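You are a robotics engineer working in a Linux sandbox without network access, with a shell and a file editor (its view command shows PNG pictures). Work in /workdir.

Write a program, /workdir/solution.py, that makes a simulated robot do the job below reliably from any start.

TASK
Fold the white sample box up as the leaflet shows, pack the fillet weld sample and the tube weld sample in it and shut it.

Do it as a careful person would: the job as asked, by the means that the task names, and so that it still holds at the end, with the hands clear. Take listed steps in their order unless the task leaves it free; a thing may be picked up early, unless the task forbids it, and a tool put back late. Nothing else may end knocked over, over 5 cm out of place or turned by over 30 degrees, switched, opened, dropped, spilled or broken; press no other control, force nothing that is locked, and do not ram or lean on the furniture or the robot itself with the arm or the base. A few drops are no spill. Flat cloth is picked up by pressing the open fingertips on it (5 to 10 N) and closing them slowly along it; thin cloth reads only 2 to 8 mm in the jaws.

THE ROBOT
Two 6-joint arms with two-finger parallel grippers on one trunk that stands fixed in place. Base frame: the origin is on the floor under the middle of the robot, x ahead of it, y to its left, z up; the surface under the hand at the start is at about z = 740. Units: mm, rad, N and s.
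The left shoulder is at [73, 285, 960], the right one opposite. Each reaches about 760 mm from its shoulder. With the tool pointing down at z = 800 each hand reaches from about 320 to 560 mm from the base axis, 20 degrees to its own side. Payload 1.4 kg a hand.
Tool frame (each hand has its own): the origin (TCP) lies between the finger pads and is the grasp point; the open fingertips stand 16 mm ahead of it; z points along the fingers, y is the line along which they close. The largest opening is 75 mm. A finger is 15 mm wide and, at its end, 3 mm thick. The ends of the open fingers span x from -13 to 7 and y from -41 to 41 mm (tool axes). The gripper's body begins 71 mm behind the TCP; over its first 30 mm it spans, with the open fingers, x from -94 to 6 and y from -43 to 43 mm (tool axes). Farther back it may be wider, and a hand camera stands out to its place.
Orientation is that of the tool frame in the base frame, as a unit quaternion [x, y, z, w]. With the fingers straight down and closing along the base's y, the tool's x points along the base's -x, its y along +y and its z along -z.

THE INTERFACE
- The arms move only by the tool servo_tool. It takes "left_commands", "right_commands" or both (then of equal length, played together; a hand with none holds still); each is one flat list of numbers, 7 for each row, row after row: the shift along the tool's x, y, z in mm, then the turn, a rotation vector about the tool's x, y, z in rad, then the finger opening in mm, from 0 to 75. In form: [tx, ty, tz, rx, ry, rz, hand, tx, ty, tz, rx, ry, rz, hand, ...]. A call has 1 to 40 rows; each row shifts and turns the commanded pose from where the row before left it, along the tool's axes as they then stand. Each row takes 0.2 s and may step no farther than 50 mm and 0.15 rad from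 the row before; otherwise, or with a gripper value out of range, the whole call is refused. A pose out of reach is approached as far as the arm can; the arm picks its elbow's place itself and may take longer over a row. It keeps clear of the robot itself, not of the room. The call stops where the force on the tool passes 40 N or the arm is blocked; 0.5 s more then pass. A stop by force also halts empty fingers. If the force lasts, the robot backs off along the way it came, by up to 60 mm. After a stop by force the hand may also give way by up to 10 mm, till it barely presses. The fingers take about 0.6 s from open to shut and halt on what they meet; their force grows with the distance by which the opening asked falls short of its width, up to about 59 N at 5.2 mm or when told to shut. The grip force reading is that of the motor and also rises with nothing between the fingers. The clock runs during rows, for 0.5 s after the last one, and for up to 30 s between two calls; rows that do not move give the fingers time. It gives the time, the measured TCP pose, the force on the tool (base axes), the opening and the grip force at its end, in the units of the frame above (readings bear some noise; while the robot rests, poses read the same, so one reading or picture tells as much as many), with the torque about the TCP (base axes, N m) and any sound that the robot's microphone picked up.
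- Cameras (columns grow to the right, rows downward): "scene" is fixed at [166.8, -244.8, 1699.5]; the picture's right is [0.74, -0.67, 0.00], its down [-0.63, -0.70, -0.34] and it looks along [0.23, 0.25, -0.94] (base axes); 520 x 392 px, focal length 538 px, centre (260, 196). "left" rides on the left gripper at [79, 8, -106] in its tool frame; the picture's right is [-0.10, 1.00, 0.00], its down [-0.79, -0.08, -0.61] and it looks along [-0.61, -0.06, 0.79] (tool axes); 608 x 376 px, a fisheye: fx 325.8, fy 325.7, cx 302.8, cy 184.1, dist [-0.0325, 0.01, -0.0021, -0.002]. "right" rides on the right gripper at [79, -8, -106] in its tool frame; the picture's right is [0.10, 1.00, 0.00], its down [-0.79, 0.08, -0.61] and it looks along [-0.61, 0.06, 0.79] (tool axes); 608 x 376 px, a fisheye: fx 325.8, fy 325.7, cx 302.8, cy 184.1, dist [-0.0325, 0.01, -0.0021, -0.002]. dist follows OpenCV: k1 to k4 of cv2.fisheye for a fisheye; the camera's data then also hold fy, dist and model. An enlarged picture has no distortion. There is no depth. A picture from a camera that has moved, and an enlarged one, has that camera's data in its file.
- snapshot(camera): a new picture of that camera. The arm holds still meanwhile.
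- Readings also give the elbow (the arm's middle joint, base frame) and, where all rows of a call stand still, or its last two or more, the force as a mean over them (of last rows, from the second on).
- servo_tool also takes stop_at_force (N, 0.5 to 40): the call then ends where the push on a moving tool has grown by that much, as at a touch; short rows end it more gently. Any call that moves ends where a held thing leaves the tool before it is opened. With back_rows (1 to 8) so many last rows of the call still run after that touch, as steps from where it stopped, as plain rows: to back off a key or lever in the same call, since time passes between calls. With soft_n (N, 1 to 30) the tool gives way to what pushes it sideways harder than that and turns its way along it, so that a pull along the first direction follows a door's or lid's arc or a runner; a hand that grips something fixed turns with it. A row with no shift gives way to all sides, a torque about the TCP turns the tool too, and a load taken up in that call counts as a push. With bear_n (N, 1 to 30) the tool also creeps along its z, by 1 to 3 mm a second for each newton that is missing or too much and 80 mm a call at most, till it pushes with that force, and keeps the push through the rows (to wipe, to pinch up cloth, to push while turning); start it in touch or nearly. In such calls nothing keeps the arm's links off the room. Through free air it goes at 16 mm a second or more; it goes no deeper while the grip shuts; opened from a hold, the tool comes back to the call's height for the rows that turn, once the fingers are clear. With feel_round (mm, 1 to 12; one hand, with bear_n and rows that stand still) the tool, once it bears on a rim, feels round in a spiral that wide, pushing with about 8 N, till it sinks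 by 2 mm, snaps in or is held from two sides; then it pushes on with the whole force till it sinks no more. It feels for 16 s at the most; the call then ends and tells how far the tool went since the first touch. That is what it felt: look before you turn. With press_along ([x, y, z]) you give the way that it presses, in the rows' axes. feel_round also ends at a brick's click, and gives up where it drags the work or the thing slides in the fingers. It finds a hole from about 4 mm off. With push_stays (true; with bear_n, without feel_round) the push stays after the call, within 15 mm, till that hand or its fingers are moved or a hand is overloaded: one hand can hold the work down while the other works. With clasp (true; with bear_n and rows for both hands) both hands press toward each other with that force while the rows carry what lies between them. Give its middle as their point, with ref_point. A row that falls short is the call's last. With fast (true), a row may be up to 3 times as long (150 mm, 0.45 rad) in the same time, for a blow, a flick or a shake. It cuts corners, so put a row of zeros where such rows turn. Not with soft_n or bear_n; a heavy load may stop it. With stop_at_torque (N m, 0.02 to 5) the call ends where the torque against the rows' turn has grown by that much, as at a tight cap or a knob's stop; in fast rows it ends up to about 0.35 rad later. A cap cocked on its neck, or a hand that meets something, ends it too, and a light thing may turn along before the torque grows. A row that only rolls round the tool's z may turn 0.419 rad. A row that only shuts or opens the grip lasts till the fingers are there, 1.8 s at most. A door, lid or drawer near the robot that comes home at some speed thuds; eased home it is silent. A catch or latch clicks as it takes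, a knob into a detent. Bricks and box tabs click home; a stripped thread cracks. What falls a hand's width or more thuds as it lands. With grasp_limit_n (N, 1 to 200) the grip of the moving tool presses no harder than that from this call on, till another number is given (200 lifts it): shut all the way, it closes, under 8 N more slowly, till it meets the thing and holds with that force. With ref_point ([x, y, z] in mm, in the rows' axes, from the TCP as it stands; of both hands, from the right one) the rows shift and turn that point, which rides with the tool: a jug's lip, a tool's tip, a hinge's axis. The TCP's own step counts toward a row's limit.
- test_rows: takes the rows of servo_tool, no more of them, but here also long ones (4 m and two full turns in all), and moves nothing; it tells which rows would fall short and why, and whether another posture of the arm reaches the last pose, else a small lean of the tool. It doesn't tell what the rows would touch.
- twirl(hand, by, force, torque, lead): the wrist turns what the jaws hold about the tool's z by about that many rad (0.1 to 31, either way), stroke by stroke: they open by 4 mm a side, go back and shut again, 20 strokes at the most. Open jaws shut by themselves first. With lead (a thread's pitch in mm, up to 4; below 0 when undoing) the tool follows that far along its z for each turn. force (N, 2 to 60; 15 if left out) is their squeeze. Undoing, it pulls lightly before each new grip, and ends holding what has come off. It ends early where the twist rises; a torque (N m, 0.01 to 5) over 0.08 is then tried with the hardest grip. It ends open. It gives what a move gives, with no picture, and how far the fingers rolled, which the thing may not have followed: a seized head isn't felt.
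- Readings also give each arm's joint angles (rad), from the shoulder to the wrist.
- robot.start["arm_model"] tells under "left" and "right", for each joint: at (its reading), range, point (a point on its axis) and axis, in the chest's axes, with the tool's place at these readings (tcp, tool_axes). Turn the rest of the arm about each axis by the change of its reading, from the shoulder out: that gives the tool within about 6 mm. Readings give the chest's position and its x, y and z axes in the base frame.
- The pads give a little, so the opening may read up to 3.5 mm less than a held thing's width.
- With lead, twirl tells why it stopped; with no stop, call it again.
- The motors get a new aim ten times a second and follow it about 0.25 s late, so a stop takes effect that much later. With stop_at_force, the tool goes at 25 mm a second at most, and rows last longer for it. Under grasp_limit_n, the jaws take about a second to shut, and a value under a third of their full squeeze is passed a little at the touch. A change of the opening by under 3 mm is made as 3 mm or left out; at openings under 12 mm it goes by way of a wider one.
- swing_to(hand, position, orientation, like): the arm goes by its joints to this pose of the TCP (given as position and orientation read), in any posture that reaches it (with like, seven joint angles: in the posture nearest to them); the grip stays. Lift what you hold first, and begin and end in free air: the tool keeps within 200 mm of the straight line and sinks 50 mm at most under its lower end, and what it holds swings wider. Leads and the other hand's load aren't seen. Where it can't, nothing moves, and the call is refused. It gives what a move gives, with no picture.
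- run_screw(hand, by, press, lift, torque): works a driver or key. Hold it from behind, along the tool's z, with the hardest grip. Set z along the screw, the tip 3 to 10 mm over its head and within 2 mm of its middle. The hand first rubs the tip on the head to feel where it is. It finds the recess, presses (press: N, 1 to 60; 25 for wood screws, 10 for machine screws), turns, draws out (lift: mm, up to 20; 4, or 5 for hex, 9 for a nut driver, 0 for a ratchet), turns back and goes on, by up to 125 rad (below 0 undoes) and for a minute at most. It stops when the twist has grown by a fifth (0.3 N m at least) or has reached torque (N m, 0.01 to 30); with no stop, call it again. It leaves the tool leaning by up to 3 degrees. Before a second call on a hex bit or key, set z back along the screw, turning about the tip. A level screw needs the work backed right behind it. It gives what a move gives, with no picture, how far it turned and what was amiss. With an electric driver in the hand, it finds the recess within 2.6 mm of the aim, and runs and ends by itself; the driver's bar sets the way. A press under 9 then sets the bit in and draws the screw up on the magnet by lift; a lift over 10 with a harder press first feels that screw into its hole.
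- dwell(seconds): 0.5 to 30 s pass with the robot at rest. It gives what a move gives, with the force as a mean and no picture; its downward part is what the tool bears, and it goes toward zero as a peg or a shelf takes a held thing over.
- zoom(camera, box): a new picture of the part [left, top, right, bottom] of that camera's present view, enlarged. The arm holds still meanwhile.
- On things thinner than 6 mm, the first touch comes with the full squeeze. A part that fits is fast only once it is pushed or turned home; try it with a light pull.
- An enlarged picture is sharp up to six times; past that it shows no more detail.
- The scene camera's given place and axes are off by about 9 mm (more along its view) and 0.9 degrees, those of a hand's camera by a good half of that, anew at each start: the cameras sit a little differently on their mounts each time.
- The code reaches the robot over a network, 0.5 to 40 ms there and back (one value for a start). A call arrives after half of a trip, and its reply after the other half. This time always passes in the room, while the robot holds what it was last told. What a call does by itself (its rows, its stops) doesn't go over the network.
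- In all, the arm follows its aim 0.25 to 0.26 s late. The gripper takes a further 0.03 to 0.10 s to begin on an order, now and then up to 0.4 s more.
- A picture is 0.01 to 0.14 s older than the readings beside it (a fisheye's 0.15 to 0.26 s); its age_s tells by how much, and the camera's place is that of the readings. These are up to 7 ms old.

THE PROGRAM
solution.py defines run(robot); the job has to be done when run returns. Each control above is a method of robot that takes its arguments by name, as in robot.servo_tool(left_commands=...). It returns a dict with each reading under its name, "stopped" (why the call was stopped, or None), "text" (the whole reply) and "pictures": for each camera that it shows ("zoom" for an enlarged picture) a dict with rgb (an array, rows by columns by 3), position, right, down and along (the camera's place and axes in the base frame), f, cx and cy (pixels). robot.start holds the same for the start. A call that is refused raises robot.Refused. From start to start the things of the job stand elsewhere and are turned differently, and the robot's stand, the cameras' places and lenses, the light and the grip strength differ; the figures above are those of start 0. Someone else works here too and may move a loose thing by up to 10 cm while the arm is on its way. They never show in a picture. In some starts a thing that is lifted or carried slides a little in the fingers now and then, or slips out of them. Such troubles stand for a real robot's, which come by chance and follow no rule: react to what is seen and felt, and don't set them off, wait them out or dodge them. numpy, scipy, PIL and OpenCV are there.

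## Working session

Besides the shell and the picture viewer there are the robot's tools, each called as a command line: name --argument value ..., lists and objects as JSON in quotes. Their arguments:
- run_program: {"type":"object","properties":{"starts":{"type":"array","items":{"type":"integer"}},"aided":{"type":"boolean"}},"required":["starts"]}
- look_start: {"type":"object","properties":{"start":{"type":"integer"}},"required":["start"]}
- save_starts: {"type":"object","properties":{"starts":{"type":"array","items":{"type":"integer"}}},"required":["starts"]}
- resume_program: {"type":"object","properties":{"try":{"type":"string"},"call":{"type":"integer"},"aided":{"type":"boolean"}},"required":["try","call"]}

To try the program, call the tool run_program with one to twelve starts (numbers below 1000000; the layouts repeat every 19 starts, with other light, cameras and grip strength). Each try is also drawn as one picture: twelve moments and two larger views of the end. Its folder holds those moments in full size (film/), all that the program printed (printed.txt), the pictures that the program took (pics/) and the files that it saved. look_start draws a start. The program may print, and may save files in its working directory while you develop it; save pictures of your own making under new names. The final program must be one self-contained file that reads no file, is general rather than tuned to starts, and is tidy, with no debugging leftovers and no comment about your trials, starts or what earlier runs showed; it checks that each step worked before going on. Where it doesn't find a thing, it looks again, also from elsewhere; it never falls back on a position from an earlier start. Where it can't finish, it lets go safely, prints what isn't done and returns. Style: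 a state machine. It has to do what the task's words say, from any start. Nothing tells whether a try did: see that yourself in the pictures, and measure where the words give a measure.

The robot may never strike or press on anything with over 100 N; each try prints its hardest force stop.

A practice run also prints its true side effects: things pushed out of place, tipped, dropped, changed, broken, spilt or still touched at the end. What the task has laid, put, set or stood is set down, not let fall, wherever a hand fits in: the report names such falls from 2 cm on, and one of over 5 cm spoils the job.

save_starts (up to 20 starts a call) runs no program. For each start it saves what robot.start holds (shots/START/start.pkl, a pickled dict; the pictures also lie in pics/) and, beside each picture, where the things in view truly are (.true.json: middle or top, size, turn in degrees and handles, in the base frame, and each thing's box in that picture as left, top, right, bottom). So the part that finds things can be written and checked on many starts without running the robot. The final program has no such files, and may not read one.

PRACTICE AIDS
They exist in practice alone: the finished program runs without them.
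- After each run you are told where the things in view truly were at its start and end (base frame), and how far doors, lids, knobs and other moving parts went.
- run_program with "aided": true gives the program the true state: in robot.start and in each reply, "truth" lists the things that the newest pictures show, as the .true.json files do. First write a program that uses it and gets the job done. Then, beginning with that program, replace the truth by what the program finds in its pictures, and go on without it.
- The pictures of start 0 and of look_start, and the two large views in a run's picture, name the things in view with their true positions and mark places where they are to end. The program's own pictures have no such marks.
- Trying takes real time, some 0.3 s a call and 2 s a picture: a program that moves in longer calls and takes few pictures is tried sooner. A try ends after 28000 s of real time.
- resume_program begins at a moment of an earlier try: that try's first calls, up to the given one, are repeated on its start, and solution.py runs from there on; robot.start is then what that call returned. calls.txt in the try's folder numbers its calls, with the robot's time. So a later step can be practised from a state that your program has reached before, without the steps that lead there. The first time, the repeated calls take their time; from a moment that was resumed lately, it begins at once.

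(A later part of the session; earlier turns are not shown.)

```bash
cd /workdir && cat src/e_world.py
```

```text
# ---- What is believed of the box, the arms and the cameras.

# The filter's state: the box, its creases, the scene camera's error and, for each arm, its errors.
BOX, ANGLES, SCENE = slice(0, 3), slice(3, 17), slice(17, 23)
ARM = {'left': 23, 'right': 51}
OFFSET, SAG, FOOT, MOUNT, PLAY = 0, 6, 10, 16, 22
ARM_SIGMA = np.array([0.02, 0.02, 0.02, 0.04, 0.03, 0.03] + [0.002, 0.002, 0.015, 0.01] + [4.0] * 3 + [0.012] * 3
                     + [3.5] * 3 + [0.006] * 3 + [0.0035, 0.003, 0.003, 0.009, 0.006, 0.006])
SCENE_SIGMA = np.array([8.0, 8.0, 18.0, 0.012, 0.012, 0.012])
TABLE_MIDDLE = np.array([420.0, 40.0])
TIP_CORNER = np.array([6.0, 38.8, 16.0])
SHOVE = (40.0, 15.0)  # mm, degrees
SOUGHT_TOGETHER = ([[(crease,)] for crease in CREASES[:6]] + [[('front',), ('top', 'inner')], [('back',), ('lid',)]]
                   + [[(crease,)] for crease in CREASES[-3:]])
SETTLE = (24, 16, 10, 7, 5, 3, 3)
SURE = 0.76  # What fits a sample's shape less well may be something else.


def skew(v):
    return np.array([[0, -v[2], v[1]], [v[2], 0, -v[0]], [-v[1], v[0], 0]])


def joint_slip(hand, q, x, play):
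    """How far the joints truly stand from their readings, and the weight's torque on the four that it bends."""
    e = x[ARM[hand]:ARM[hand] + len(ARM_SIGMA)]
    T, points, axes = arm_at(hand, q)
    p = np.moveaxis(points, -2, 0)
    masses = (((p[1] + p[2]) / 2, 1.4, 1), ((p[2] + p[3]) / 2, 1.0, 2), (p[4], 0.6, 3), (p[4] + 66 * T[..., :3, 2], 0.8, 5))
    load = np.stack([sum(-9.81e-3 * m * dot(cross(c - p[j], UP), axes[..., j, :]) for c, m, last in masses if last >= j)
                     for j in range(1, 5)], -1)
    slip = e[OFFSET:SAG] + play * e[PLAY:] + 0 * q
    slip[..., 1:5] += e[SAG:FOOT] * load
    return slip, load


def foot_error(hand, x):
    e = x[ARM[hand] + FOOT:ARM[hand] + MOUNT]
    return pose(p=e[:3]) @ turned_about(ROOT * [1, SIDE[hand], 1], e[3:])


def corrected_pose(hand, read, x, play=1.0):
    """The true tool pose for a read one, and how a point riding on the tool moves with the arm's errors."""
    q = joints_for(hand, read)[0]
    slip, load = joint_slip(hand, q, x, play)
    points, axes = arm_at(hand, q)[1:]

    def jacobian(at):
        J = np.zeros((6, len(ARM_SIGMA)))
        J[:, OFFSET:SAG] = np.vstack([cross(axes, at - points).T, axes.T])
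        J[:, SAG:FOOT] = J[:, 1:5] * load
        J[:, FOOT:MOUNT] = np.eye(6)
        J[:3, FOOT + 3:MOUNT] = -skew(at - points[0])
        J[:, PLAY:] = J[:, OFFSET:SAG] * play
        return J

    return foot_error(hand, x) @ arm_at(hand, q + slip)[0], jacobian


class Belief:
    """A mean and a covariance, with how well they explained the last pictures."""

    def __init__(self, x, P):
        self.x, self.P = x.copy(), P.copy()
        self.seen, self.matched = np.zeros(len(NAMES)), np.zeros(len(NAMES))
        self.share, self.score, self.moved = 0.0, 0.0, False

    def loosen(self, index, sigma, value=None):
        """Adds doubt to one entry; with a value, starts it afresh."""
        if value is not None:
            self.x[index] = value
            self.P[index, :] = self.P[:, index] = 0
        self.P[index, index] += sigma ** 2

    def shares(self):
        """The creases whose panels should have shown well, and how much of their edges did."""
        return [(crease, self.matched[k] / self.seen[k]) for k, crease in enumerate(CREASES, 1) if self.seen[k] > 12]

    def nudge(self, mm, degrees):
        """The box may have moved by about this much."""
        for index, sigma in enumerate((mm, mm, math.radians(degrees))):
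            self.loosen(index, sigma)


class World:
    """What is known of the box and of the robot's own errors, kept up from pictures."""

    def __init__(self, rig):
        self.rig = rig
        sigma = np.concatenate([[200.0, 200.0, 1.0], np.full(14, 0.3), SCENE_SIGMA, ARM_SIGMA, ARM_SIGMA])
        self.belief = Belief(np.zeros(len(sigma)), np.diag(sigma ** 2))
        self.belief.x[:2] = TABLE_MIDDLE
        self.mount = {h: pose(aim([-0.6095, -0.0598 * SIDE[h], 0.7906], [-0.787, -0.0767 * SIDE[h], -0.6124]),
                              [79.4, 7.8 * SIDE[h], -106.3]) for h in HANDS}
        for h in HANDS:  # A camera's place is least sure along its view.
            part = slice(ARM[h] + MOUNT, ARM[h] + MOUNT + 3)
            self.belief.P[part, part] += 7.0 ** 2 * np.outer(self.mount[h][:3, 2], self.mount[h][:3, 2])
        self.last_look = {h: rig.at[h].copy() for h in HANDS}
        self.table, self.views, self.tips_seen, self.found = Table(), {}, set(), False
        self.unproven = collections.Counter()  # How many more pictures have to bear a crease's angle out.
        self.loose, self.packed = [], []  # Samples, in the base frame and in the box frame.
        self.gaping = False  # The samples were seen in a box whose outline looks shut.

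    @property
    def box(self):
        return box_pose(self.belief.x)

    @property
    def angles(self):
        return dict(zip(CREASES, self.belief.x[ANGLES]))

    @property
    def unclear(self):
        return [crease for crease in CREASES if self.doubt(crease) > 2.5]

    @property
    def clutter(self):
        return np.vstack([self.table.obstacles] + [thing.points() for thing in self.loose])

    def in_box(self, thing):
        return np.abs(apply(inv(self.box), thing.T[:3, 3])[:2]).max() < 77

    def counted(self, thing):
        """Whether a sample that was seen is one of those that count as packed."""
        return any(old.moved(self.box).distance(thing) < 32 or (old.kind is thing.kind and self.in_box(thing))
                   for old in self.packed)

    def doubt(self, crease):
        return math.sqrt(self.belief.P.diagonal()[3 + CREASES.index(crease)])

    def expect(self, crease, value, sigma):
        self.belief.loosen(3 + CREASES.index(crease), sigma, value)
        self.unproven[crease] = 3 * (sigma >= 2)

    def bent(self, crease, sigma):
        self.expect(crease, None, sigma)

    def nudged(self, mm, degrees):
        self.belief.nudge(mm, degrees)

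    def slide_cost(self, places):
        """The cost of sliding the box to these places; infinite where it would meet a thing or leave the table."""
        home, frames = self.belief.x[BOX], panel_poses(self.angles)
        outline = np.vstack([apply(frames[NAMES[k]], [*p, 0.0]) for k, p in zip(EDGE_PANEL[::4], EDGE_PLACE[::4])])
        way = home + np.linspace(0, 1, 6)[:, None, None] * (places - home)
        turned = (outline[:, 0] + 1j * outline[:, 1]) * np.exp(1j * way[..., 2:])
        points = way[..., None, :2] + np.stack([turned.real, turned.imag], -1)
        gap = np.minimum(self.table.gap(points).min(-1), self.table.gap(points[..., outline[:, 2] < 30, :], self.loose).min(-1))
        gap = np.minimum(gap, np.where(outline[:, 2] > 25, points[..., 0] - PLATFORM[1, 0] + 14, np.inf).min(-1))
        depth = self.table.depth(way)
        free = (gap.min(0) >= np.minimum(gap[0], 14)) & (depth.min(0) >= np.minimum(depth[0], 75))
        return np.where(free, np.maximum(34 - gap[1:].min(0), 0) ** 2 / 50 + np.maximum(120 - depth[-1], 0) ** 2 / 200, np.inf)

    def kept_play(self, hand, read):
        step = inv(self.last_look[hand]) @ read
        return 0.8 * math.exp(-np.linalg.norm(step[:3, 3]) / 150 - np.linalg.norm(rotvec(step[:3, :3])) / 0.6)

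    def tool(self, hand, read=None):
        read = self.rig.at[hand] if read is None else read
        return corrected_pose(hand, read, self.belief.x, self.kept_play(hand, read))[0]

    def joints(self, hand, T, play=0.0):
        """The joint readings at which the tool truly stands at T, and the arm's stretch left."""
        true, stretch = joints_for(hand, inv(foot_error(hand, self.belief.x)) @ T)
        q = true - joint_slip(hand, true, self.belief.x, play)[0]
        return true - joint_slip(hand, q, self.belief.x, play)[0], stretch

    def reading_for(self, hand, T):
        """The pose that the readings show when the tool truly stands at T."""
        rough = arm_at(hand, self.joints(hand, T)[0])[0]
        return arm_at(hand, self.joints(hand, T, self.kept_play(hand, rough))[0])[0]

    def camera(self, view, x):
        """The true place of a view's camera, and its twist by the state."""
        J = np.zeros((6, len(x)))
        if view.read is None:
            J[:, SCENE] = np.eye(6)
            e, T = x[SCENE], view.cam.T
            return pose(rot(e[3:]) @ T[:3, :3], T[:3, 3] + e[:3]), J
        first = ARM[view.name]
        tool, jacobian = corrected_pose(view.name, view.read, x)
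        C = tool @ self.true_mount(view.name, x)
        J[:, first:first + len(ARM_SIGMA)] = jacobian(C[:3, 3])
        J[:3, first + MOUNT:first + MOUNT + 3] = J[3:, first + MOUNT + 3:first + PLAY] = tool[:3, :3]
        return C, J

    def true_mount(self, hand, x):
        e, M = x[ARM[hand] + MOUNT:ARM[hand] + PLAY], self.mount[hand]
        return pose(rot(e[3:]) @ M[:3, :3], M[:3, 3] + e[:3])

    def view(self, name, picture):
        """Prepares a picture: notes the hand's pose and blanks out what the robot hides."""
        cam, b = Camera(picture), self.belief
        view = View(name, cam, None if name == 'scene' else cam.T @ inv(self.mount[name]))
        if view.read is not None:
            if name not in self.tips_seen and self.rig.width[name] > 70 and self.see_fingertips(name, cam):
                self.tips_seen.add(name)
            kept = self.kept_play(name, view.read)
            part = slice(ARM[name] + PLAY, ARM[name] + len(ARM_SIGMA))
            b.x[part] *= kept
            b.P[part, :] *= kept
            b.P[:, part] *= kept
            b.P[part, part] += (1 - kept ** 2) * np.diag(ARM_SIGMA[PLAY:] ** 2)
            self.last_look[name] = view.read
        self.blank_out(view)
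        self.views[name] = view
        return view

    def blank_out(self, view):
        x = self.belief.x
        back = inv(self.camera(view, x)[0])
        hulls = [apply(back, p) for p in trunk_hulls()]
        for h in HANDS:
            if h == view.name:
                hulls += [apply(inv(self.true_mount(h, x)), p) for p in gripper_hulls(self.rig.width[h])]
            else:
                hulls += [apply(back, p) for p in arm_hulls(h, self.tool(h), self.rig.width[h])]
        view.usable = np.pad(~hull_mask(view.cam, hulls, 4)[3:-3, 3:-3], 3).astype(np.float32)

    def edges(self, view, x):
        """The edges in a view for a state, and how they shift with it."""
        C, twist = self.camera(view, x)
        edges = Edges(view, C, x[:17])
        J = edges.by_camera() @ twist
        J[:, :17] += edges.by_box()
        return edges, J

    def fit(self, views, prior, start=None, reaches=SETTLE, without=()):
        """The belief after laying the model's edges on those in the views; panels that some creases move may be left out."""
        x = (prior.x if start is None else start).copy()
        root = np.linalg.cholesky(prior.P + 1e-12 * np.eye(len(x)))
        counted = ~MOVED[[CREASES.index(name) for name in without]].any(0)
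        for reach in reaches:
            rows = []
            for view in views:
                edges, J = self.edges(view, x)
                shift, strength = edges.nearest(reach)
                rows.append((J @ root, shift, strength * edges.weight * counted[edges.panel]))
            J, shift, weight = (np.concatenate(part) for part in zip(*rows))
            pull, step = np.linalg.solve(root, prior.x - x), np.zeros(len(x))
            for width in (0.6 * reach, 0.4 * reach, 0.25 * reach):
                w = weight / (1 + ((shift - J @ step) / max(width, 1.5)) ** 2) ** 2 / (2.0 + 0.3 * reach * reach)
                information = np.eye(len(x)) + (J.T * w) @ J
                step = np.linalg.solve(information, pull + J.T @ (w * shift))
            x += root @ step
        result = Belief(x, root @ np.linalg.solve(information, root.T))
        result.P = (result.P + result.P.T) / 2
        for view in views:
            edges = Edges(view, self.camera(view, x)[0], x[:17])
            result.seen += np.bincount(edges.panel, edges.weight, len(NAMES)) * counted
            result.matched += np.bincount(edges.panel, edges.hits(1.5), len(NAMES)) * counted
        result.share = result.matched.sum() / max(result.seen.sum(), 1.0)
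        result.score = result.matched.sum() - 0.4 * result.seen.sum() - 0.5 * np.sum(np.linalg.solve(root, x - prior.x) ** 2)
        return result

    def locate(self, view, without):
        """Fits the box where it should be; if that fails, seeks it farther off, as far as it may have gone."""
        prior = self.belief
        best = self.fit([view], prior, without=without)
        spread = math.sqrt(prior.P[0, 0])
        if (best.share < 0.7 and best.seen.sum() > 25) or spread > 15:
            moved = Belief(prior.x, prior.P)
            moved.nudge(*SHOVE)
            faces = [apply(T, np.pad(outline, ((0, 0), (0, 1))))
                     for outline, T in zip(OUTLINES, panel_poses(self.angles).values())]
            turns = prior.x[2] + np.radians(np.arange(-180, 180, 5) if prior.P[2, 2] > 0.3 else np.arange(-32, 33, 4))
            card = np.clip((view.pale - 0.2) / 0.08, -1, 1) * ((view.light > -0.9) | view.wood)
            for _, *place in best_places(view, self.camera(view, prior.x)[0], card, faces, prior.x[:2], 110 + 2 * spread, turns,
                                         5.0, 25)[:4]:
                for belief, penalty in ((prior, 0), (moved, 10)):
                    other = self.fit([view], belief, np.concatenate([place, prior.x[3:]]), without=without)
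                    other.score, other.moved = other.score - penalty, belief is moved
                    best = max(best, other, key=lambda b: b.score)
        return best

    def scan(self, view, x, axes, without):
        """The angles, one for each axis of creases, at which the box best fits a view; None if none stand out."""
        C, state = self.camera(view, x)[0], x[:17].copy()
        tied = [[3 + CREASES.index(name) for name in axis] for axis in axes]
        counted = ~MOVED[[CREASES.index(name) for name in without]].any(0)
        spans = [(-60, 130) if 'ear' in axis[0] else (0, 95 if axis[0] in ('top', 'back', 'lid') else 110) for axis in axes]
        grid = np.array(list(itertools.product(*(np.arange(*span, 2.2 * len(axes)) for span in spans))))
        grid = grid[grid.sum(1) < 150] if self.gaping and axes[0] == ('back',) else grid
        doubts = np.maximum([self.doubt(axis[0]) for axis in axes], 6)
        scores = -np.minimum((((grid - [x[k[0]] for k in tied]) / doubts) ** 2).sum(1) / 2, 5)
        for n, angles in enumerate(grid):
            for k, angle in zip(tied, angles):
                state[k] = angle
            edges = Edges(view, C, state)
            scores[n] += (edges.hits(1 + 1.5 * len(axes)) - 0.35 * edges.weight) @ counted[edges.panel]
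        best = grid[scores.argmax()]
        return best if scores.max() > scores[np.abs(grid - best).max(1) > 14].max() + 3.5 else None

    def look(self, name):
        """Takes a picture and learns from it of the box and its creases; True if it showed the box."""
        view = self.view(name, self.rig.snap(name))
        unknown = [crease for crease in CREASES if self.doubt(crease) > 8]
        seen = self.locate(view, unknown)
        if seen.share < 0.35 and seen.seen.sum() > 25:
            return False
        misfits = {crease for crease, share in seen.shares() if share < 0.3 and self.unproven[crease] > 0}
        prior = Belief(self.belief.x, self.belief.P)
        for group in SOUGHT_TOGETHER:
            axes = [axis for axis in group if axis[0] in unknown or misfits & set(sum(group, ()))]
            rest = [crease for crease in unknown if crease not in sum(axes, ())]
            if axes and not any(moved_by(crease, axes[0][0]) for crease in rest):
                angles = self.scan(view, seen.x, axes, rest)
                for axis, angle in zip(axes, () if angles is None else angles):
                    for k in (3 + CREASES.index(crease) for crease in axis):
                        prior.loosen(k, 4.0, angle)
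                        seen.x[k], unknown = angle, rest
        if seen.moved:
            prior.nudge(*SHOVE)
        seen = self.fit([view], prior, seen.x, SETTLE[2:], unknown)
        fits = seen.share > 0.45 and seen.matched.sum() > (20 if prior.P[0, 0] < 15 ** 2 else 60)
        if fits:
            self.belief, self.found = seen, True
            self.unproven.subtract(crease for crease, share in seen.shares() if share > 0.6)
        return fits

    def sticks_out(self, name, angles):
        """Whether a camera's last picture shows card where there would be some only at other angles; None if it cannot tell."""
        view, x, margin = self.views[name], self.belief.x, np.ones((15, 15))
        C, other = self.camera(view, x)[0], np.array([*x[BOX], *{**self.angles, **angles}.values()])
        strip = view.usable * cv2.erode(Edges(view, C, other).card, margin) > cv2.dilate(Edges(view, C, x[:17]).card, margin)
        return bool(np.mean(((view.pale > 0.2) & (view.light > -0.9))[strip]) > 0.55) if strip.sum() > 600 else None

    def clarity(self, hand, T, creases):
        """How well a hand's camera would show the box and these creases from a true pose."""
        view, x = copy.copy(self.views[hand]), self.belief.x
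        view.read = self.reading_for(hand, T)
        self.blank_out(view)
        edges = Edges(view, self.camera(view, x)[0], x[:17])
        shifts = np.abs(edges.by_box()[:, [3 + CREASES.index(crease) for crease in creases]])
        return np.log(1 + edges.weight @ shifts).sum() / max(len(creases), 1) + math.log(1 + min(edges.weight.sum(), 150))

    def spot(self, name, survey=False):
        """The samples in a camera's last picture; the list of loose ones is brought up to date. A survey also maps the table."""
        view = self.views[name]
        C = self.camera(view, self.belief.x)[0]
        card = Edges(view, C, self.belief.x[:17]).card
        steel = steel_evidence(view, card)
        found = spot_samples(view, C, card, steel)
        loose = [new for new in found if not self.counted(new)]
        for old in self.loose:
            uv = view.cam.pixels(apply(inv(C), old.points()))
            gone = sample(view.usable * view.wood, uv).min() > 0.99
            same = [new for new in found if old.distance(new) < 40]
            if not gone and all(survey and new.score < old.score - 0.05 for new in same):
                loose = [new for new in loose if new not in same] + [old]
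            for new in same:
                new.score = max(new.score, old.score)
        loose.sort(key=lambda thing: -thing.score)
        self.loose = [thing for k, thing in enumerate(loose) if thing.score > SURE or k < len(KINDS) - len(self.packed)]
        if survey:
            self.table.carve(view, C, card, [thing for thing in loose if thing.score > SURE])
        return found

    def see_fingertips(self, hand, cam):
        """Finds how the hand's camera sits from where the open fingertips show; True if both did."""
        b = self.belief
        corners = np.array([TIP_CORNER * [1, s, 1] + [0, s * (self.rig.width[hand] - 75) / 2, 0] for s in (1, -1)])

        def shown(x):
            return cam.pixels(apply(inv(self.true_mount(hand, x)), corners))

        found = [fingertip(cam.rgb, uv) for uv in shown(b.x)]
        if any(tip is None for tip in found):
            return False
        x, J = b.x, np.zeros((4, len(b.x)))
        for _ in range(3):
            for k in range(ARM[hand] + MOUNT, ARM[hand] + PLAY):
                J[:, k] = (shown(x + 1e-3 * np.eye(len(x))[k]) - shown(x)).ravel() / 1e-3
            miss = (np.array(found) - shown(x)).ravel() + J @ (x - b.x)
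            S = J @ b.P @ J.T + 0.6 ** 2 * np.eye(4)
            gain = b.P @ J.T @ np.linalg.inv(S)
            x = b.x + gain @ miss
        if miss @ np.linalg.solve(S, miss) > 30:
            return False
        b.x, b.P = x, b.P - gain @ S @ gain.T
        return True


def fingertip(rgb, near, reach=30):
    """The point of the dark finger that rises into the window round near, or None."""
    left, top = int(near[0]) - reach, int(near[1]) - reach
    zoom = 4
    grey = cv2.resize(rgb[top:top + 2 * reach + 20, left:left + 2 * reach, 0].astype(np.float32), None,
                      fx=zoom, fy=zoom, interpolation=cv2.INTER_CUBIC)
    dark, light = np.percentile(grey[-20 * zoom:], 15), np.median(grey[:reach * zoom])
    if light < 1.6 * dark + 15:
        return None
    count, labels, stats, _ = cv2.connectedComponentsWithStats((grey < (dark + light) / 2).astype(np.uint8))
    rising = [k for k in range(1, count) if stats[k, 1] + stats[k, 3] == len(grey) and stats[k, 1] > 2 * zoom]
    if not rising:
        return None
    k = max(rising, key=lambda k: stats[k, 4])
    row = stats[k, 1]
    widths = [np.sum(labels[min(row + d * zoom, len(grey) - 1)] == k) / zoom for d in (2, 12)]
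    if not (3 < widths[0] < 12 and 9 < widths[1] < 24):
        return None
    column = np.flatnonzero(labels[row + zoom] == k).mean()
    return np.array([left + (column + 0.5) / zoom - 0.5, top + row / zoom - 0.5])
```

```bash
cd /workdir && cat src/i_pack.py && cat src/dev.py
```

```text
# ---- Packing the samples.

# Places (x, y, turn) in the box; the first two go together, and so do the last two.
BERTHS = [(0, -32, 0), (0, 40, 0), (-34, 8, 90), (34, 8, 90)]
STOWAGE = np.array([(-64, -62, 0), (64, 76, 60)])
CARRY_HEIGHT, SIGHT_HEIGHT, PICK_OPENING = 95.0, 85.0, 50.0


def grip(kind, finger, slant, lean=0.0, skew=0.0):
    """The tool's pose in a sample's frame, with the fingers' lowest corner just clear of what is under them."""
    R = about(UP, skew) @ about(LENGTHWISE, lean) @ about(CROSSWISE, slant) @ aim(-UP, finger * CROSSWISE)
    T = finger_at(np.zeros(3), R)
    ends = np.vstack([(FINGER_END + [0, kind.thickness / 2 + 6, 0]) * [1, s, 1] for s in (1, -1)])
    return pose(p=(kind.clearance - apply(T, ends)[:, 2].min()) * UP) @ T


def about_end(kind, tilt, lean):
    """A sample tipped along and across its length, resting on its lowest edge."""
    rise = kind.size[:2] / 2 @ np.abs(np.sin(np.radians([tilt, lean])))
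    return pose(about(CROSSWISE, tilt) @ about(LENGTHWISE, lean), rise * UP)


class Carry:
    """A way to pack a sample: the hand, its grip in the sample's frame, its pose in the box frame and the sample's berth."""

    def __init__(self, hand, pick, place, berth):
        self.hand, self.pick, self.place, self.berth = hand, pick, place, berth


def plan_carry(crew, thing):
    """The easiest way to take a sample to a free berth; None if there is none."""
    world, card, kind = crew.world, crew.card(), thing.kind
    others = [other.moved(world.box) for other in world.packed] + [other for other in world.loose if other is not thing]
    others = np.vstack([world.table.obstacles] + [other.points() for other in others])
    berths = [Sample(kind, on_table(x, y, turn + flip, CARD)) for x, y, turn in BERTHS for flip in (0, 180)]
    berths = [b for b in berths
              if np.linalg.norm(b.moved(world.box).points()[:, None, :2] - others[:, :2], axis=-1).min(initial=99) > 14]
    grips = list(itertools.product((1, -1), range(-40, 41, 10)))
    turns = list(itertools.product((0, 12, -12, 24, -24), (0, 14, -14, 28, -28)))
    picks = np.array([[grip(kind, *one, *turn) for turn in turns] for one in grips])
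    pick_cost = np.array([[(slant / 20) ** 2 + (lean / 8) ** 2 + (skew / 10) ** 2 for lean, skew in turns] for _, slant in grips])
    ends = list(itertools.product(berths, (0, 10, -10), (0, 10, -10)))
    sets = np.array([[berth.T @ about_end(kind, tilt, lean) @ grip(kind, *one) for berth, tilt, lean in ends] for one in grips])
    set_cost = np.array([(tilt / 5) ** 2 + (lean / 5) ** 2 for _, tilt, lean in ends])

    def room(hand, T, opening, height):
        flat, waiting = T.reshape(-1, 4, 4), crew.waiting(OTHER[hand])
        stops = [Poses(world, hand, hovering(flat, h), wide, NO_PUSH)
                 for h, wide in ((0, kind.thickness), (0, opening), (height, opening))]
        gaps = [np.minimum.reduce([p.room, p.gap_to(card, 6), p.gap_to(others, 8), p.gap_from(waiting)]) for p in stops]
        return np.minimum.reduce(gaps).reshape(T.shape[:2])

    best = (np.inf, None)
    for hand in HANDS if berths else ():
        taking = pick_cost + tightness(room(hand, thing.T @ picks, PICK_OPENING, SIGHT_HEIGHT))
        if np.isfinite(taking).any():
            setting = set_cost + tightness(room(hand, world.box @ sets, kind.thickness + 14, CARRY_HEIGHT))
            total = taking.min(1) + setting.min(1)
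            g = total.argmin()
            if total[g] < best[0]:
                k = setting[g].argmin()
                best = (total[g], Carry(hand, picks[g, taking[g].argmin()], sets[g, k], ends[k][0].T))
    return best[1]


def packing_place(crew, thing):
    """A place to which the box can be slid and at which a hand can pack a sample; None if there is none."""
    world, home = crew.world, crew.world.belief.x[BOX].copy()
    cost = world.slide_cost(PLACES) + (remoteness(PLACES, home) + remoteness(PLACES, [*BETWEEN_ARMS, 0])) / 40
    tried = np.array([home])
    for place in PLACES[np.argsort(cost)[:np.isfinite(cost).sum()]]:
        if len(tried) < 12 and remoteness(tried, place).min() > 60:
            tried, world.belief.x[BOX] = np.vstack([tried, place]), place
            plan, world.belief.x[BOX] = plan_carry(crew, thing), home
            if plan:
                return place
    return None


def sight(crew, hand, thing):
    """The sample as a hand's camera now finds it, turned the same way round; None if it is nowhere near."""
    for _ in crew.looks(hand, thing.T[:3, 3]):
        found = [new for new in crew.world.spot(hand) if new.distance(thing) < 130 and new.score > 0.7]
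        if found:
            new = min(found, key=thing.distance)
            new.T = new.T @ on_table(0, 0, 180 * (new.T[:3, 0] @ thing.T[:3, 0] < 0))
            return new
    return None


def seek(crew, hand, place):
    """Looks round a place till a sample shows that is still to be packed."""
    for _ in crew.looks(hand, place):
        if any(new in crew.world.loose and new.score > 0.7 for new in crew.world.spot(hand)):
            return


def crowding(thing):
    """The shift that takes a sample, given in the box frame, out of the way of the lid's wings and flap."""
    points = thing.points()
    return np.maximum(STOWAGE[0] - points.min(0), 0) + np.minimum(STOWAGE[1] - points.max(0), 0)


def slide_job(thing):
    """Shut fingertips press on a sample in the box and drag it away from the walls."""
    strokes, top, shift = [], apply(thing.T, thing.kind.size * UP), crowding(thing)
    shift, ahead = shift + 10 * np.sign(shift), unit(shift)
    for hand, (R, cost) in itertools.product(HANDS, zip(HOLD_TURNS[HOLD_COSTS < 3], HOLD_COSTS)):
        def way(place, down=0.0, along=0.0, pace=5.0):
            return Way(finger_at(place, R), 0.0, along * ahead - down * UP, pace)

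        ways = [way(top + 70 * UP), way(top + 8 * UP, pace=14), way(top, 7), way(top, 7, 3), way(top + shift, 7, 4),
                way(top + shift, 7, 4)]
        strokes.append(Stroke(hand, cost, ways + [way(top + shift), way(top + shift + 70 * UP, pace=14)]))
    return Job(strokes, pressing([(x, y, 0.0) for x in (-35, 0, 35) for y in (130, 180)]), ['back'])


def carry(crew, thing, plan):
    """Grips a sample and sets it down in the box; True if it was still held when it got there."""
    world, rig, hand, wide, T = crew.world, crew.rig, plan.hand, PICK_OPENING, thing.T @ plan.pick

    def go(*ways, **options):
        return rig.move(hand, *[Way(world.reading_for(hand, w.T), w.opening, w.push, w.pace) for w in ways], **options)

    def holding():
        return 1.0 < rig.width[hand] < 42

    def set_down(T):
        go(Way(hovering(T, 10), 0.0, UP, 14), Way(T, 0.0, -2 * UP, 3), rest=2)
        held, loose = holding(), rig.width[hand] + 15
        go(Way(T, loose, pace=4))
        go(Way(T, loose), Way(hovering(T, CARRY_HEIGHT), loose, pace=14))
        return held

    go(Way(hovering(T, 22), wide, pace=16))
    rig.settle(hand)
    for T in (T, hovering(T, 4)):  # A wide grip is one on the fillet weld's thin plate instead of its web.
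        rig.move(hand, Way(rig.goal[hand], wide, pace=8))
        go(Way(T, wide, pace=6))
        go(Way(T, 0.0, pace=6), rest=4)
        if rig.width[hand] < 32:
            break
    if not holding():
        go(Way(T, wide, pace=8), Way(hovering(T, SIGHT_HEIGHT), wide, pace=16))
        return False
    go(Way(hovering(T, 10), 0.0, UP, 6), Way(hovering(T, SIGHT_HEIGHT), 0.0, UP, 16))
    if not holding():
        return False
    with contextlib.suppress(Trouble):
        for _ in range(3):
            if crew.approach(hand, hovering(plan.place, CARRY_HEIGHT), 0.0):
                return holding() and set_down(world.box @ plan.place)
    if holding():
        crew.travel(hand, hovering(T, SIGHT_HEIGHT), 0.0)
        set_down(T)
    return False


import pickle, time as _time
_f = open('log.txt', 'w')
np.set_printoptions(precision=1, suppress=True, linewidth=200)
X, Y = np.eye(3)[:2]
EARS = BACK_EARS + FRONT_EARS
def log(*a):
    print(*a, file=_f, flush=True)
def truth(reply):
    return {t['name'].replace('white sample box ', ''): t for t in reply.get('truth', [])}
TN={'side+':'right side','side-':'left side','back ear+':'right back ear','back ear-':'left back ear','front ear+':'right front ear','front ear-':'left front ear','front':'front wall','top':'wall top','inner':'inner wall','back':'back wall','lid':'lid','wing+':'right lid wing','wing-':'left lid wing','flap':'lid flap'}
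SHORT={'side+':'S+','side-':'S-','back ear+':'be+','back ear-':'be-','front ear+':'fe+','front ear-':'fe-','front':'F','top':'T','inner':'I','back':'B','lid':'L','wing+':'w+','wing-':'w-','flap':'fl'}
def true_angles(reply):
    th = truth(reply)
    return {k: th[v]['now'] for k, v in TN.items() if v in th}
_last = {}
def angles(reply, full=False):
    b = truth(reply).get('white sample box', {}); A = true_angles(reply)
    if b: A['box'] = (*b['centre'], b['yaw'], b['tilt'])
    out = ' '.join('%s=%s' % (SHORT.get(k, k), '%.0f' % v if k != 'box' else ','.join('%d' % u for u in v)) for k, v in A.items()
                   if (v != _last.get(k) if k == 'box' else abs(v - (0 if full else _last.get(k, 0))) > 0.9))
    for k, v in A.items():
        if k == 'box' or abs(v - _last.get(k, 0)) > 0.9: _last[k] = v
    return out
def state_of(w):
    d = {k: v for k, v in w.__dict__.items() if k not in ('rig', 'views', 'belief', 'table', 'loose', 'packed')}
    d.update(belief=dict(w.belief.__dict__), table=dict(w.table.__dict__), loose=[(KINDS.index(s.kind), s.T, s.score) for s in w.loose], packed=[(KINDS.index(s.kind), s.T) for s in w.packed])
    return copy.deepcopy(d)
def set_state(w, d):
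    d = copy.deepcopy(d); w.belief.__dict__.update(d.pop('belief')); w.table.__dict__.update(d.pop('table', {}))
    for k in ('loose', 'packed'): d[k] = [Sample(KINDS[i], *T) for i, *T in d[k]]
    d.pop('fixed', 0); w.__dict__.update(d)
def errors(w, reply):
    b = truth(reply).get('white sample box')
    e = {k: w.angles[k] - v for k, v in true_angles(reply).items()}
    return ('err %s' % (w.belief.x[:3] * [1, 1, 57.3] - [*b['centre'][:2], b['yaw']]).round().astype(int) if b else 'box %s' % (w.belief.x[:3] * [1, 1, 57.3]).round()) + ''.join(
        ' %s%+.0f' % (SHORT[k], v) for k, v in e.items() if abs(v) > 2.5 and w.doubt(k) < 2.5) + ''.join(' %s?' % SHORT[k] for k in w.unclear)
_look = World.look
def _l(w, name):
    rig = w.rig; before = state_of(w); before.pop('table'); snap = rig.snap; got = []
    rig.snap = lambda n: got.append(snap(n)) or got[0]
    t = _time.process_time()
    try: ok = _look(w, name)
    finally: del rig.snap
    pickle.dump(dict(cam=name, pic=got[0], at=dict(rig.at), width=dict(rig.width), truth=truth(rig.reply), state=before), open('d%03d_%s.pkl' % (rig.robot.n, name), 'wb'))
    log('  look', rig.robot.n, name[0], ('%.2f/%d' % (w.belief.share, w.belief.seen.sum()) if ok else 'FAIL'), errors(w, rig.reply), '%.0fs' % (_time.process_time() - t) * (_time.process_time() - t > 3))
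    return ok
CHECK = [False]
World.look = _l
_spot = World.spot
def _sp(w, name, survey=False):
    found = _spot(w, name, survey); th = {n: t for n, t in truth(w.rig.reply).items() if 'weld sample' in n}; out = ''
    for s in found:
        n = min(th, key=lambda n: np.linalg.norm(th[n]['centre'][:2] - s.T[:2, 3]), default=None)
        out += ' %s/%s %s %.0f' % (s.kind.name[:3], n[:3], (s.T[:2, 3] - th[n]['centre'][:2]).round().astype(int), (math.degrees(math.atan2(s.T[1, 0], s.T[0, 0])) - th[n]['yaw'] + 90) % 180 - 90) if n else ' %s %s' % (s.kind.name[:3], s.T[:2, 3].round())
    if found: log('  look   spot', out, '| loose', len(w.loose))
    return found
World.spot = _sp
def felt(self, hand):
    """The force that the fingertips put on the world, from how far the joints are held off their command."""
    q = joints_for(hand, self.at[hand])[0]
    off = wrap(joints_for(hand, self.cmd[hand])[0] - q) - self.lead[hand]
    doubt = (LAG_HIGH - LAG_LOW) / 2
    return np.linalg.lstsq(tip_jacobian(hand, q) / (STIFFNESS * doubt)[:, None], off / doubt, rcond=None)[0]


def zoom(self, camera, box):
    self.reply = self.robot.zoom(camera=camera, box=[int(v) for v in box])
    return self.reply['pictures']['zoom']
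Rig.felt, Rig.zoom = felt, zoom
def zoom_at(w, P, half=45):
    c = w.rig.scene_data
    d = np.asarray(P) - c['position']; u = c['cx'] + c['f'] * (d @ c['right']) / (d @ c['along']); v = c['cy'] + c['f'] * (d @ c['down']) / (d @ c['along'])
    half = half * c['f'] / np.linalg.norm(d)
    u = np.clip(u, half, 520 - half); v = np.clip(v, half * .75, 392 - half * .75)
    return w.rig.zoom('scene', [u - half, v - half * .75, u + half, v + half * .75])
def shot(w, P=(0, 0, 30), half=170):
    zoom_at(w, apply(w.box, P), half)
def sync(w):
    for k, v in true_angles(w.rig.reply).items(): w.expect(k, v, 1.0)
class Rec:
    def __init__(self, robot, n=0):
        self.r, self.n, self.start, self.Refused, self.t = robot, n, robot.start, robot.Refused, 0
    def __getattr__(self, name):
        f = getattr(self.r, name)
        def call(**k):
            out = f(**k); self.n += 1; self.t = out.get('time_s', self.t)
            odd = [l for l in out['text'].split('\n') if not l.startswith(('time_s', 'left_', 'right_', 'chest', 'left joints allow', 'right joints allow', 'truth', 'picture', 'stops so far', 'head pan')) and l.strip()]
            if name not in ('snapshot', 'zoom', 'test_rows') and (out.get('stopped') or odd): log('   !! call', self.n, name, out.get('stopped'), '::', ' | '.join(odd)[:300])
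            if name == 'test_rows' and 'would fall short' in out['text']: log('   ?? call', self.n, ' | '.join(l for l in out['text'].split('\n') if 'short' in l)[:260])
            return out
        return call
def key_of(state):
    return (state[0].__name__,) + tuple(getattr(t, 'name', None) or t.crease for t in state[1:])
def ckpt(task, name=None):
    c, w, rig = task.crew, task.world, task.rig
    d = dict(n=rig.robot.n, rig={k: v for k, v in rig.__dict__.items() if k not in ('robot', 'reply')}, hold=c.hold and vars(c.hold), crew=(c.worker, c.worked), made=c.made, w=state_of(w),
             views={n: (dict(vars(v.cam)), v.read) for n, v in w.views.items()}, task={k: v for k, v in vars(task).items() if k not in ('crew', 'world', 'rig', 'tries', 'put_off', 'in_the_way')}, tries={key_of(k): v for k, v in task.tries.items()})
    pickle.dump(d, open('ck_%s.pkl' % (name or rig.robot.n), 'wb'))
def restore(robot, path):
    """path: 'run_start/call', e.g. '070_start3/120'"""
    import glob
    run, name = path.split('/')
    d = pickle.load(open(glob.glob('/workdir/runs/%s*/ck_%s.pkl' % (run, name))[0], 'rb'))
    rig = Rig.__new__(Rig); rig.__dict__.update(d['rig']); rig.robot = Rec(robot, d['n']); rig.reply = robot.start
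    w = World(rig); set_state(w, d['w']); c = Crew(w); c.worker, c.worked = d['crew']; c.made.update({k: v for k, v in d.get('made', {}).items() if isinstance(k, str)}); task = Task(c); vars(task).update(d['task'])
    for n, (cam, read) in d['views'].items():
        k = Camera.__new__(Camera); vars(k).update(cam); w.views[n] = View(n, k, read)
    things = {getattr(t, 'name', None) or t.crease: t for t in EARS + SIDES + WINGS + [FRONT, TUCK]}
    for k, v in d['tries'].items():
        if hasattr(task, k[0]): task.tries[(getattr(task, k[0]),) + tuple(things[n] for n in k[1:])] = v
    if d['hold']: c.hold = Hold(None, None, -23.0 * UP, 0.0); c.hold.__dict__.update(d['hold'])
    return task, c, w, rig
def begin(robot):
    rig = Rig(Rec(robot)); rig.scene_data = {k: v for k, v in robot.start['pictures']['scene'].items() if k != 'rgb'}; w = World(rig); c = Crew(w)
    return Task(c), c, w, rig
def tip(w, h, tag='', finger=0):
    rig = w.rig; R = w.box[:3, :3]
    log(tag, h[0], 'tip', apply(inv(w.box) @ w.tool(h), TIP + [0, finger * rig.width[h] / 2, -.5]), 'w %.0f' % rig.width[h], 'miss', (rig.miss(h) @ R).round().astype(int), 'felt', (rig.felt(h) @ R).round().astype(int), '|', angles(rig.reply))
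def tell(c, s):
    T = s.ways[2].T; h = c.hold
    return '%s z%s x%s ' % (s.hand[0], (T[:3, 2] * 10).round().astype(int), (T[:3, 0] * 10).round().astype(int)) + ('hold %s z%s' % (apply(h.T, TIP)[:2].round().astype(int), (h.T[:3, 2] * 10).round().astype(int)) if h else '')
def guard(f):
    def run(robot):
        try: f(robot)
        except Exception:
            import traceback; log(traceback.format_exc()[-700:])
    return run
def wrap_method(cls, name, before=None, after=None):
    f = getattr(cls, name)
    def g(self, *a, **k):
        if before: before(self, *a)
        r = f(self, *a, **k)
        if after: after(self, r, *a)
        return r
    setattr(cls, name, g)
VERBOSE, LOUD = [False], set()
wrap_method(World, 'sticks_out', None, lambda w, r, *a: log('   leans', r))
wrap_method(Crew, 'drag', lambda c, p: log(' DRAG', p * [1, 1, 57.3]), lambda c, r, p: log('  ->', angles(c.rig.reply)))
wrap_method(Crew, 'shunt', lambda c, p: log(' SHUNT', p * [1, 1, 57.3]), lambda c, r, p: log('  ->', angles(c.rig.reply)))
wrap_method(Crew, 'perform', None, lambda c, r, h, ways: VERBOSE[0] and tip(c.world, h, '   .'))
wrap_method(Crew, 'together', None, lambda c, r, ways: VERBOSE[0] and [tip(c.world, h, '   &') for h in ways])
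_prepare = Crew.prepare
def _pr(self, job):
    v, VERBOSE[0] = VERBOSE[0], False
    s = _prepare(self, job); log(' job', self.rig.robot.n, tell(self, s), 'margin %d' % job.margin * (job.margin > 0)); VERBOSE[0] = v
    return s
Crew.prepare = _pr
def _step(self, action, *things):
    name = action.__name__
    if name != 'inspect':
        ckpt(self); log('STATE', self.rig.robot.n, 't%d cpu%d' % (self.rig.robot.t, _time.process_time()), *key_of((action, *things)))
    VERBOSE[0] = name in LOUD or 'all' in LOUD; CHECK[0] = name == 'check_front'
    try: action(*things)
    except Trouble as t:
        log(' TROUBLE', self.rig.robot.n, t); raise
    except Exception:
        import traceback; log(' TROUBLE BUG', self.rig.robot.n, traceback.format_exc()[-900:]); raise
    finally: VERBOSE[0] = False
    if name in ('inspect', 'shut_lid', 'check_front'):
        w = self.world
        log('  =', angles(self.rig.reply) if 'truth' in self.rig.reply else '', '| est', ' '.join('%s=%.0f' % (SHORT[k], v) for k, v in w.angles.items() if abs(v - _est.get(k, 0)) > 2)); _est.update(w.angles)
_est = {}
import functools
_depth = [0]
def _logged(f):
    @functools.wraps(f)
    def g(self, *things):
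        if _depth[0]: return f(self, *things)
        _depth[0] += 1
        try: _step(self, functools.wraps(f)(lambda *t: f(self, *t)), *things)
        finally: _depth[0] -= 1
    return g
for _n in 'survey inspect fold fold_side square spread nudge turn_ear squash_ear roll_front check_front pack raise_lid shut_lid check_lid'.split(): setattr(Task, _n, _logged(getattr(Task, _n)))
Task.step = lambda self, action, *things: action(*things)

def pad(c, h, way):
    return '%s' % (-c.lack(h, way)).round().astype(int)
wrap_method(Crew, 'creep', lambda c, h, way: log('   touch %.1f' % (apply(way.T, TIP)[2] - c.lack(h, way)[2]), 'off', pad(c, h, way)), lambda c, r, h, way: log('   crept', pad(c, h, way)))
_climb = Crew.climb
def _cl(crew, hand, ways):
    a = pad(crew, hand, ways[0]), angles(crew.rig.reply); n = crew.rig.robot.n; ok = _climb(crew, hand, ways)
    log('   under:', *a, '| rise', crew.rig.robot.n - n, pad(crew, hand, ways[-1]), angles(crew.rig.reply), 'SLIP' * (not ok)); return ok
Crew.climb = _cl
def take_round(crew, hand, rise, up, press, back):
    if not crew.climb(hand, rise): return give_up(crew, hand, rise[-1])
    crew.perform(hand, up); n = crew.rig.robot.n
    if press: crew.press(hand, press, heading(*up[-2:]))
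    log('   top', pad(crew, hand, up[-1]) if up else '', 'presses %d' % (crew.rig.robot.n - n) * bool(press), angles(crew.rig.reply)); crew.perform(hand, back)
    return True

def stepwise(c, cam='scene'):
    """play every stop on its own and log it"""
    perform = Crew.perform
    def one(self, h, ways, **k):
        if not VERBOSE[0]: return perform(self, h, ways, **k)
        for way in ways:
            VERBOSE[0] = False; perform(self, h, [way], **k); VERBOSE[0] = True
            log('   .', h[0], apply(inv(self.world.box) @ self.world.tool(h), TIP).round().astype(int), 'off', pad(self, h, way), 'push', way.push.round(), angles(self.rig.reply))
    Crew.perform = one
    prepare = Crew.prepare
    def pr(self, job):
        s = prepare(self, job); self.rig.snap(cam); log('   sees', angles(self.rig.reply, True)); return s
    Crew.prepare = pr
```

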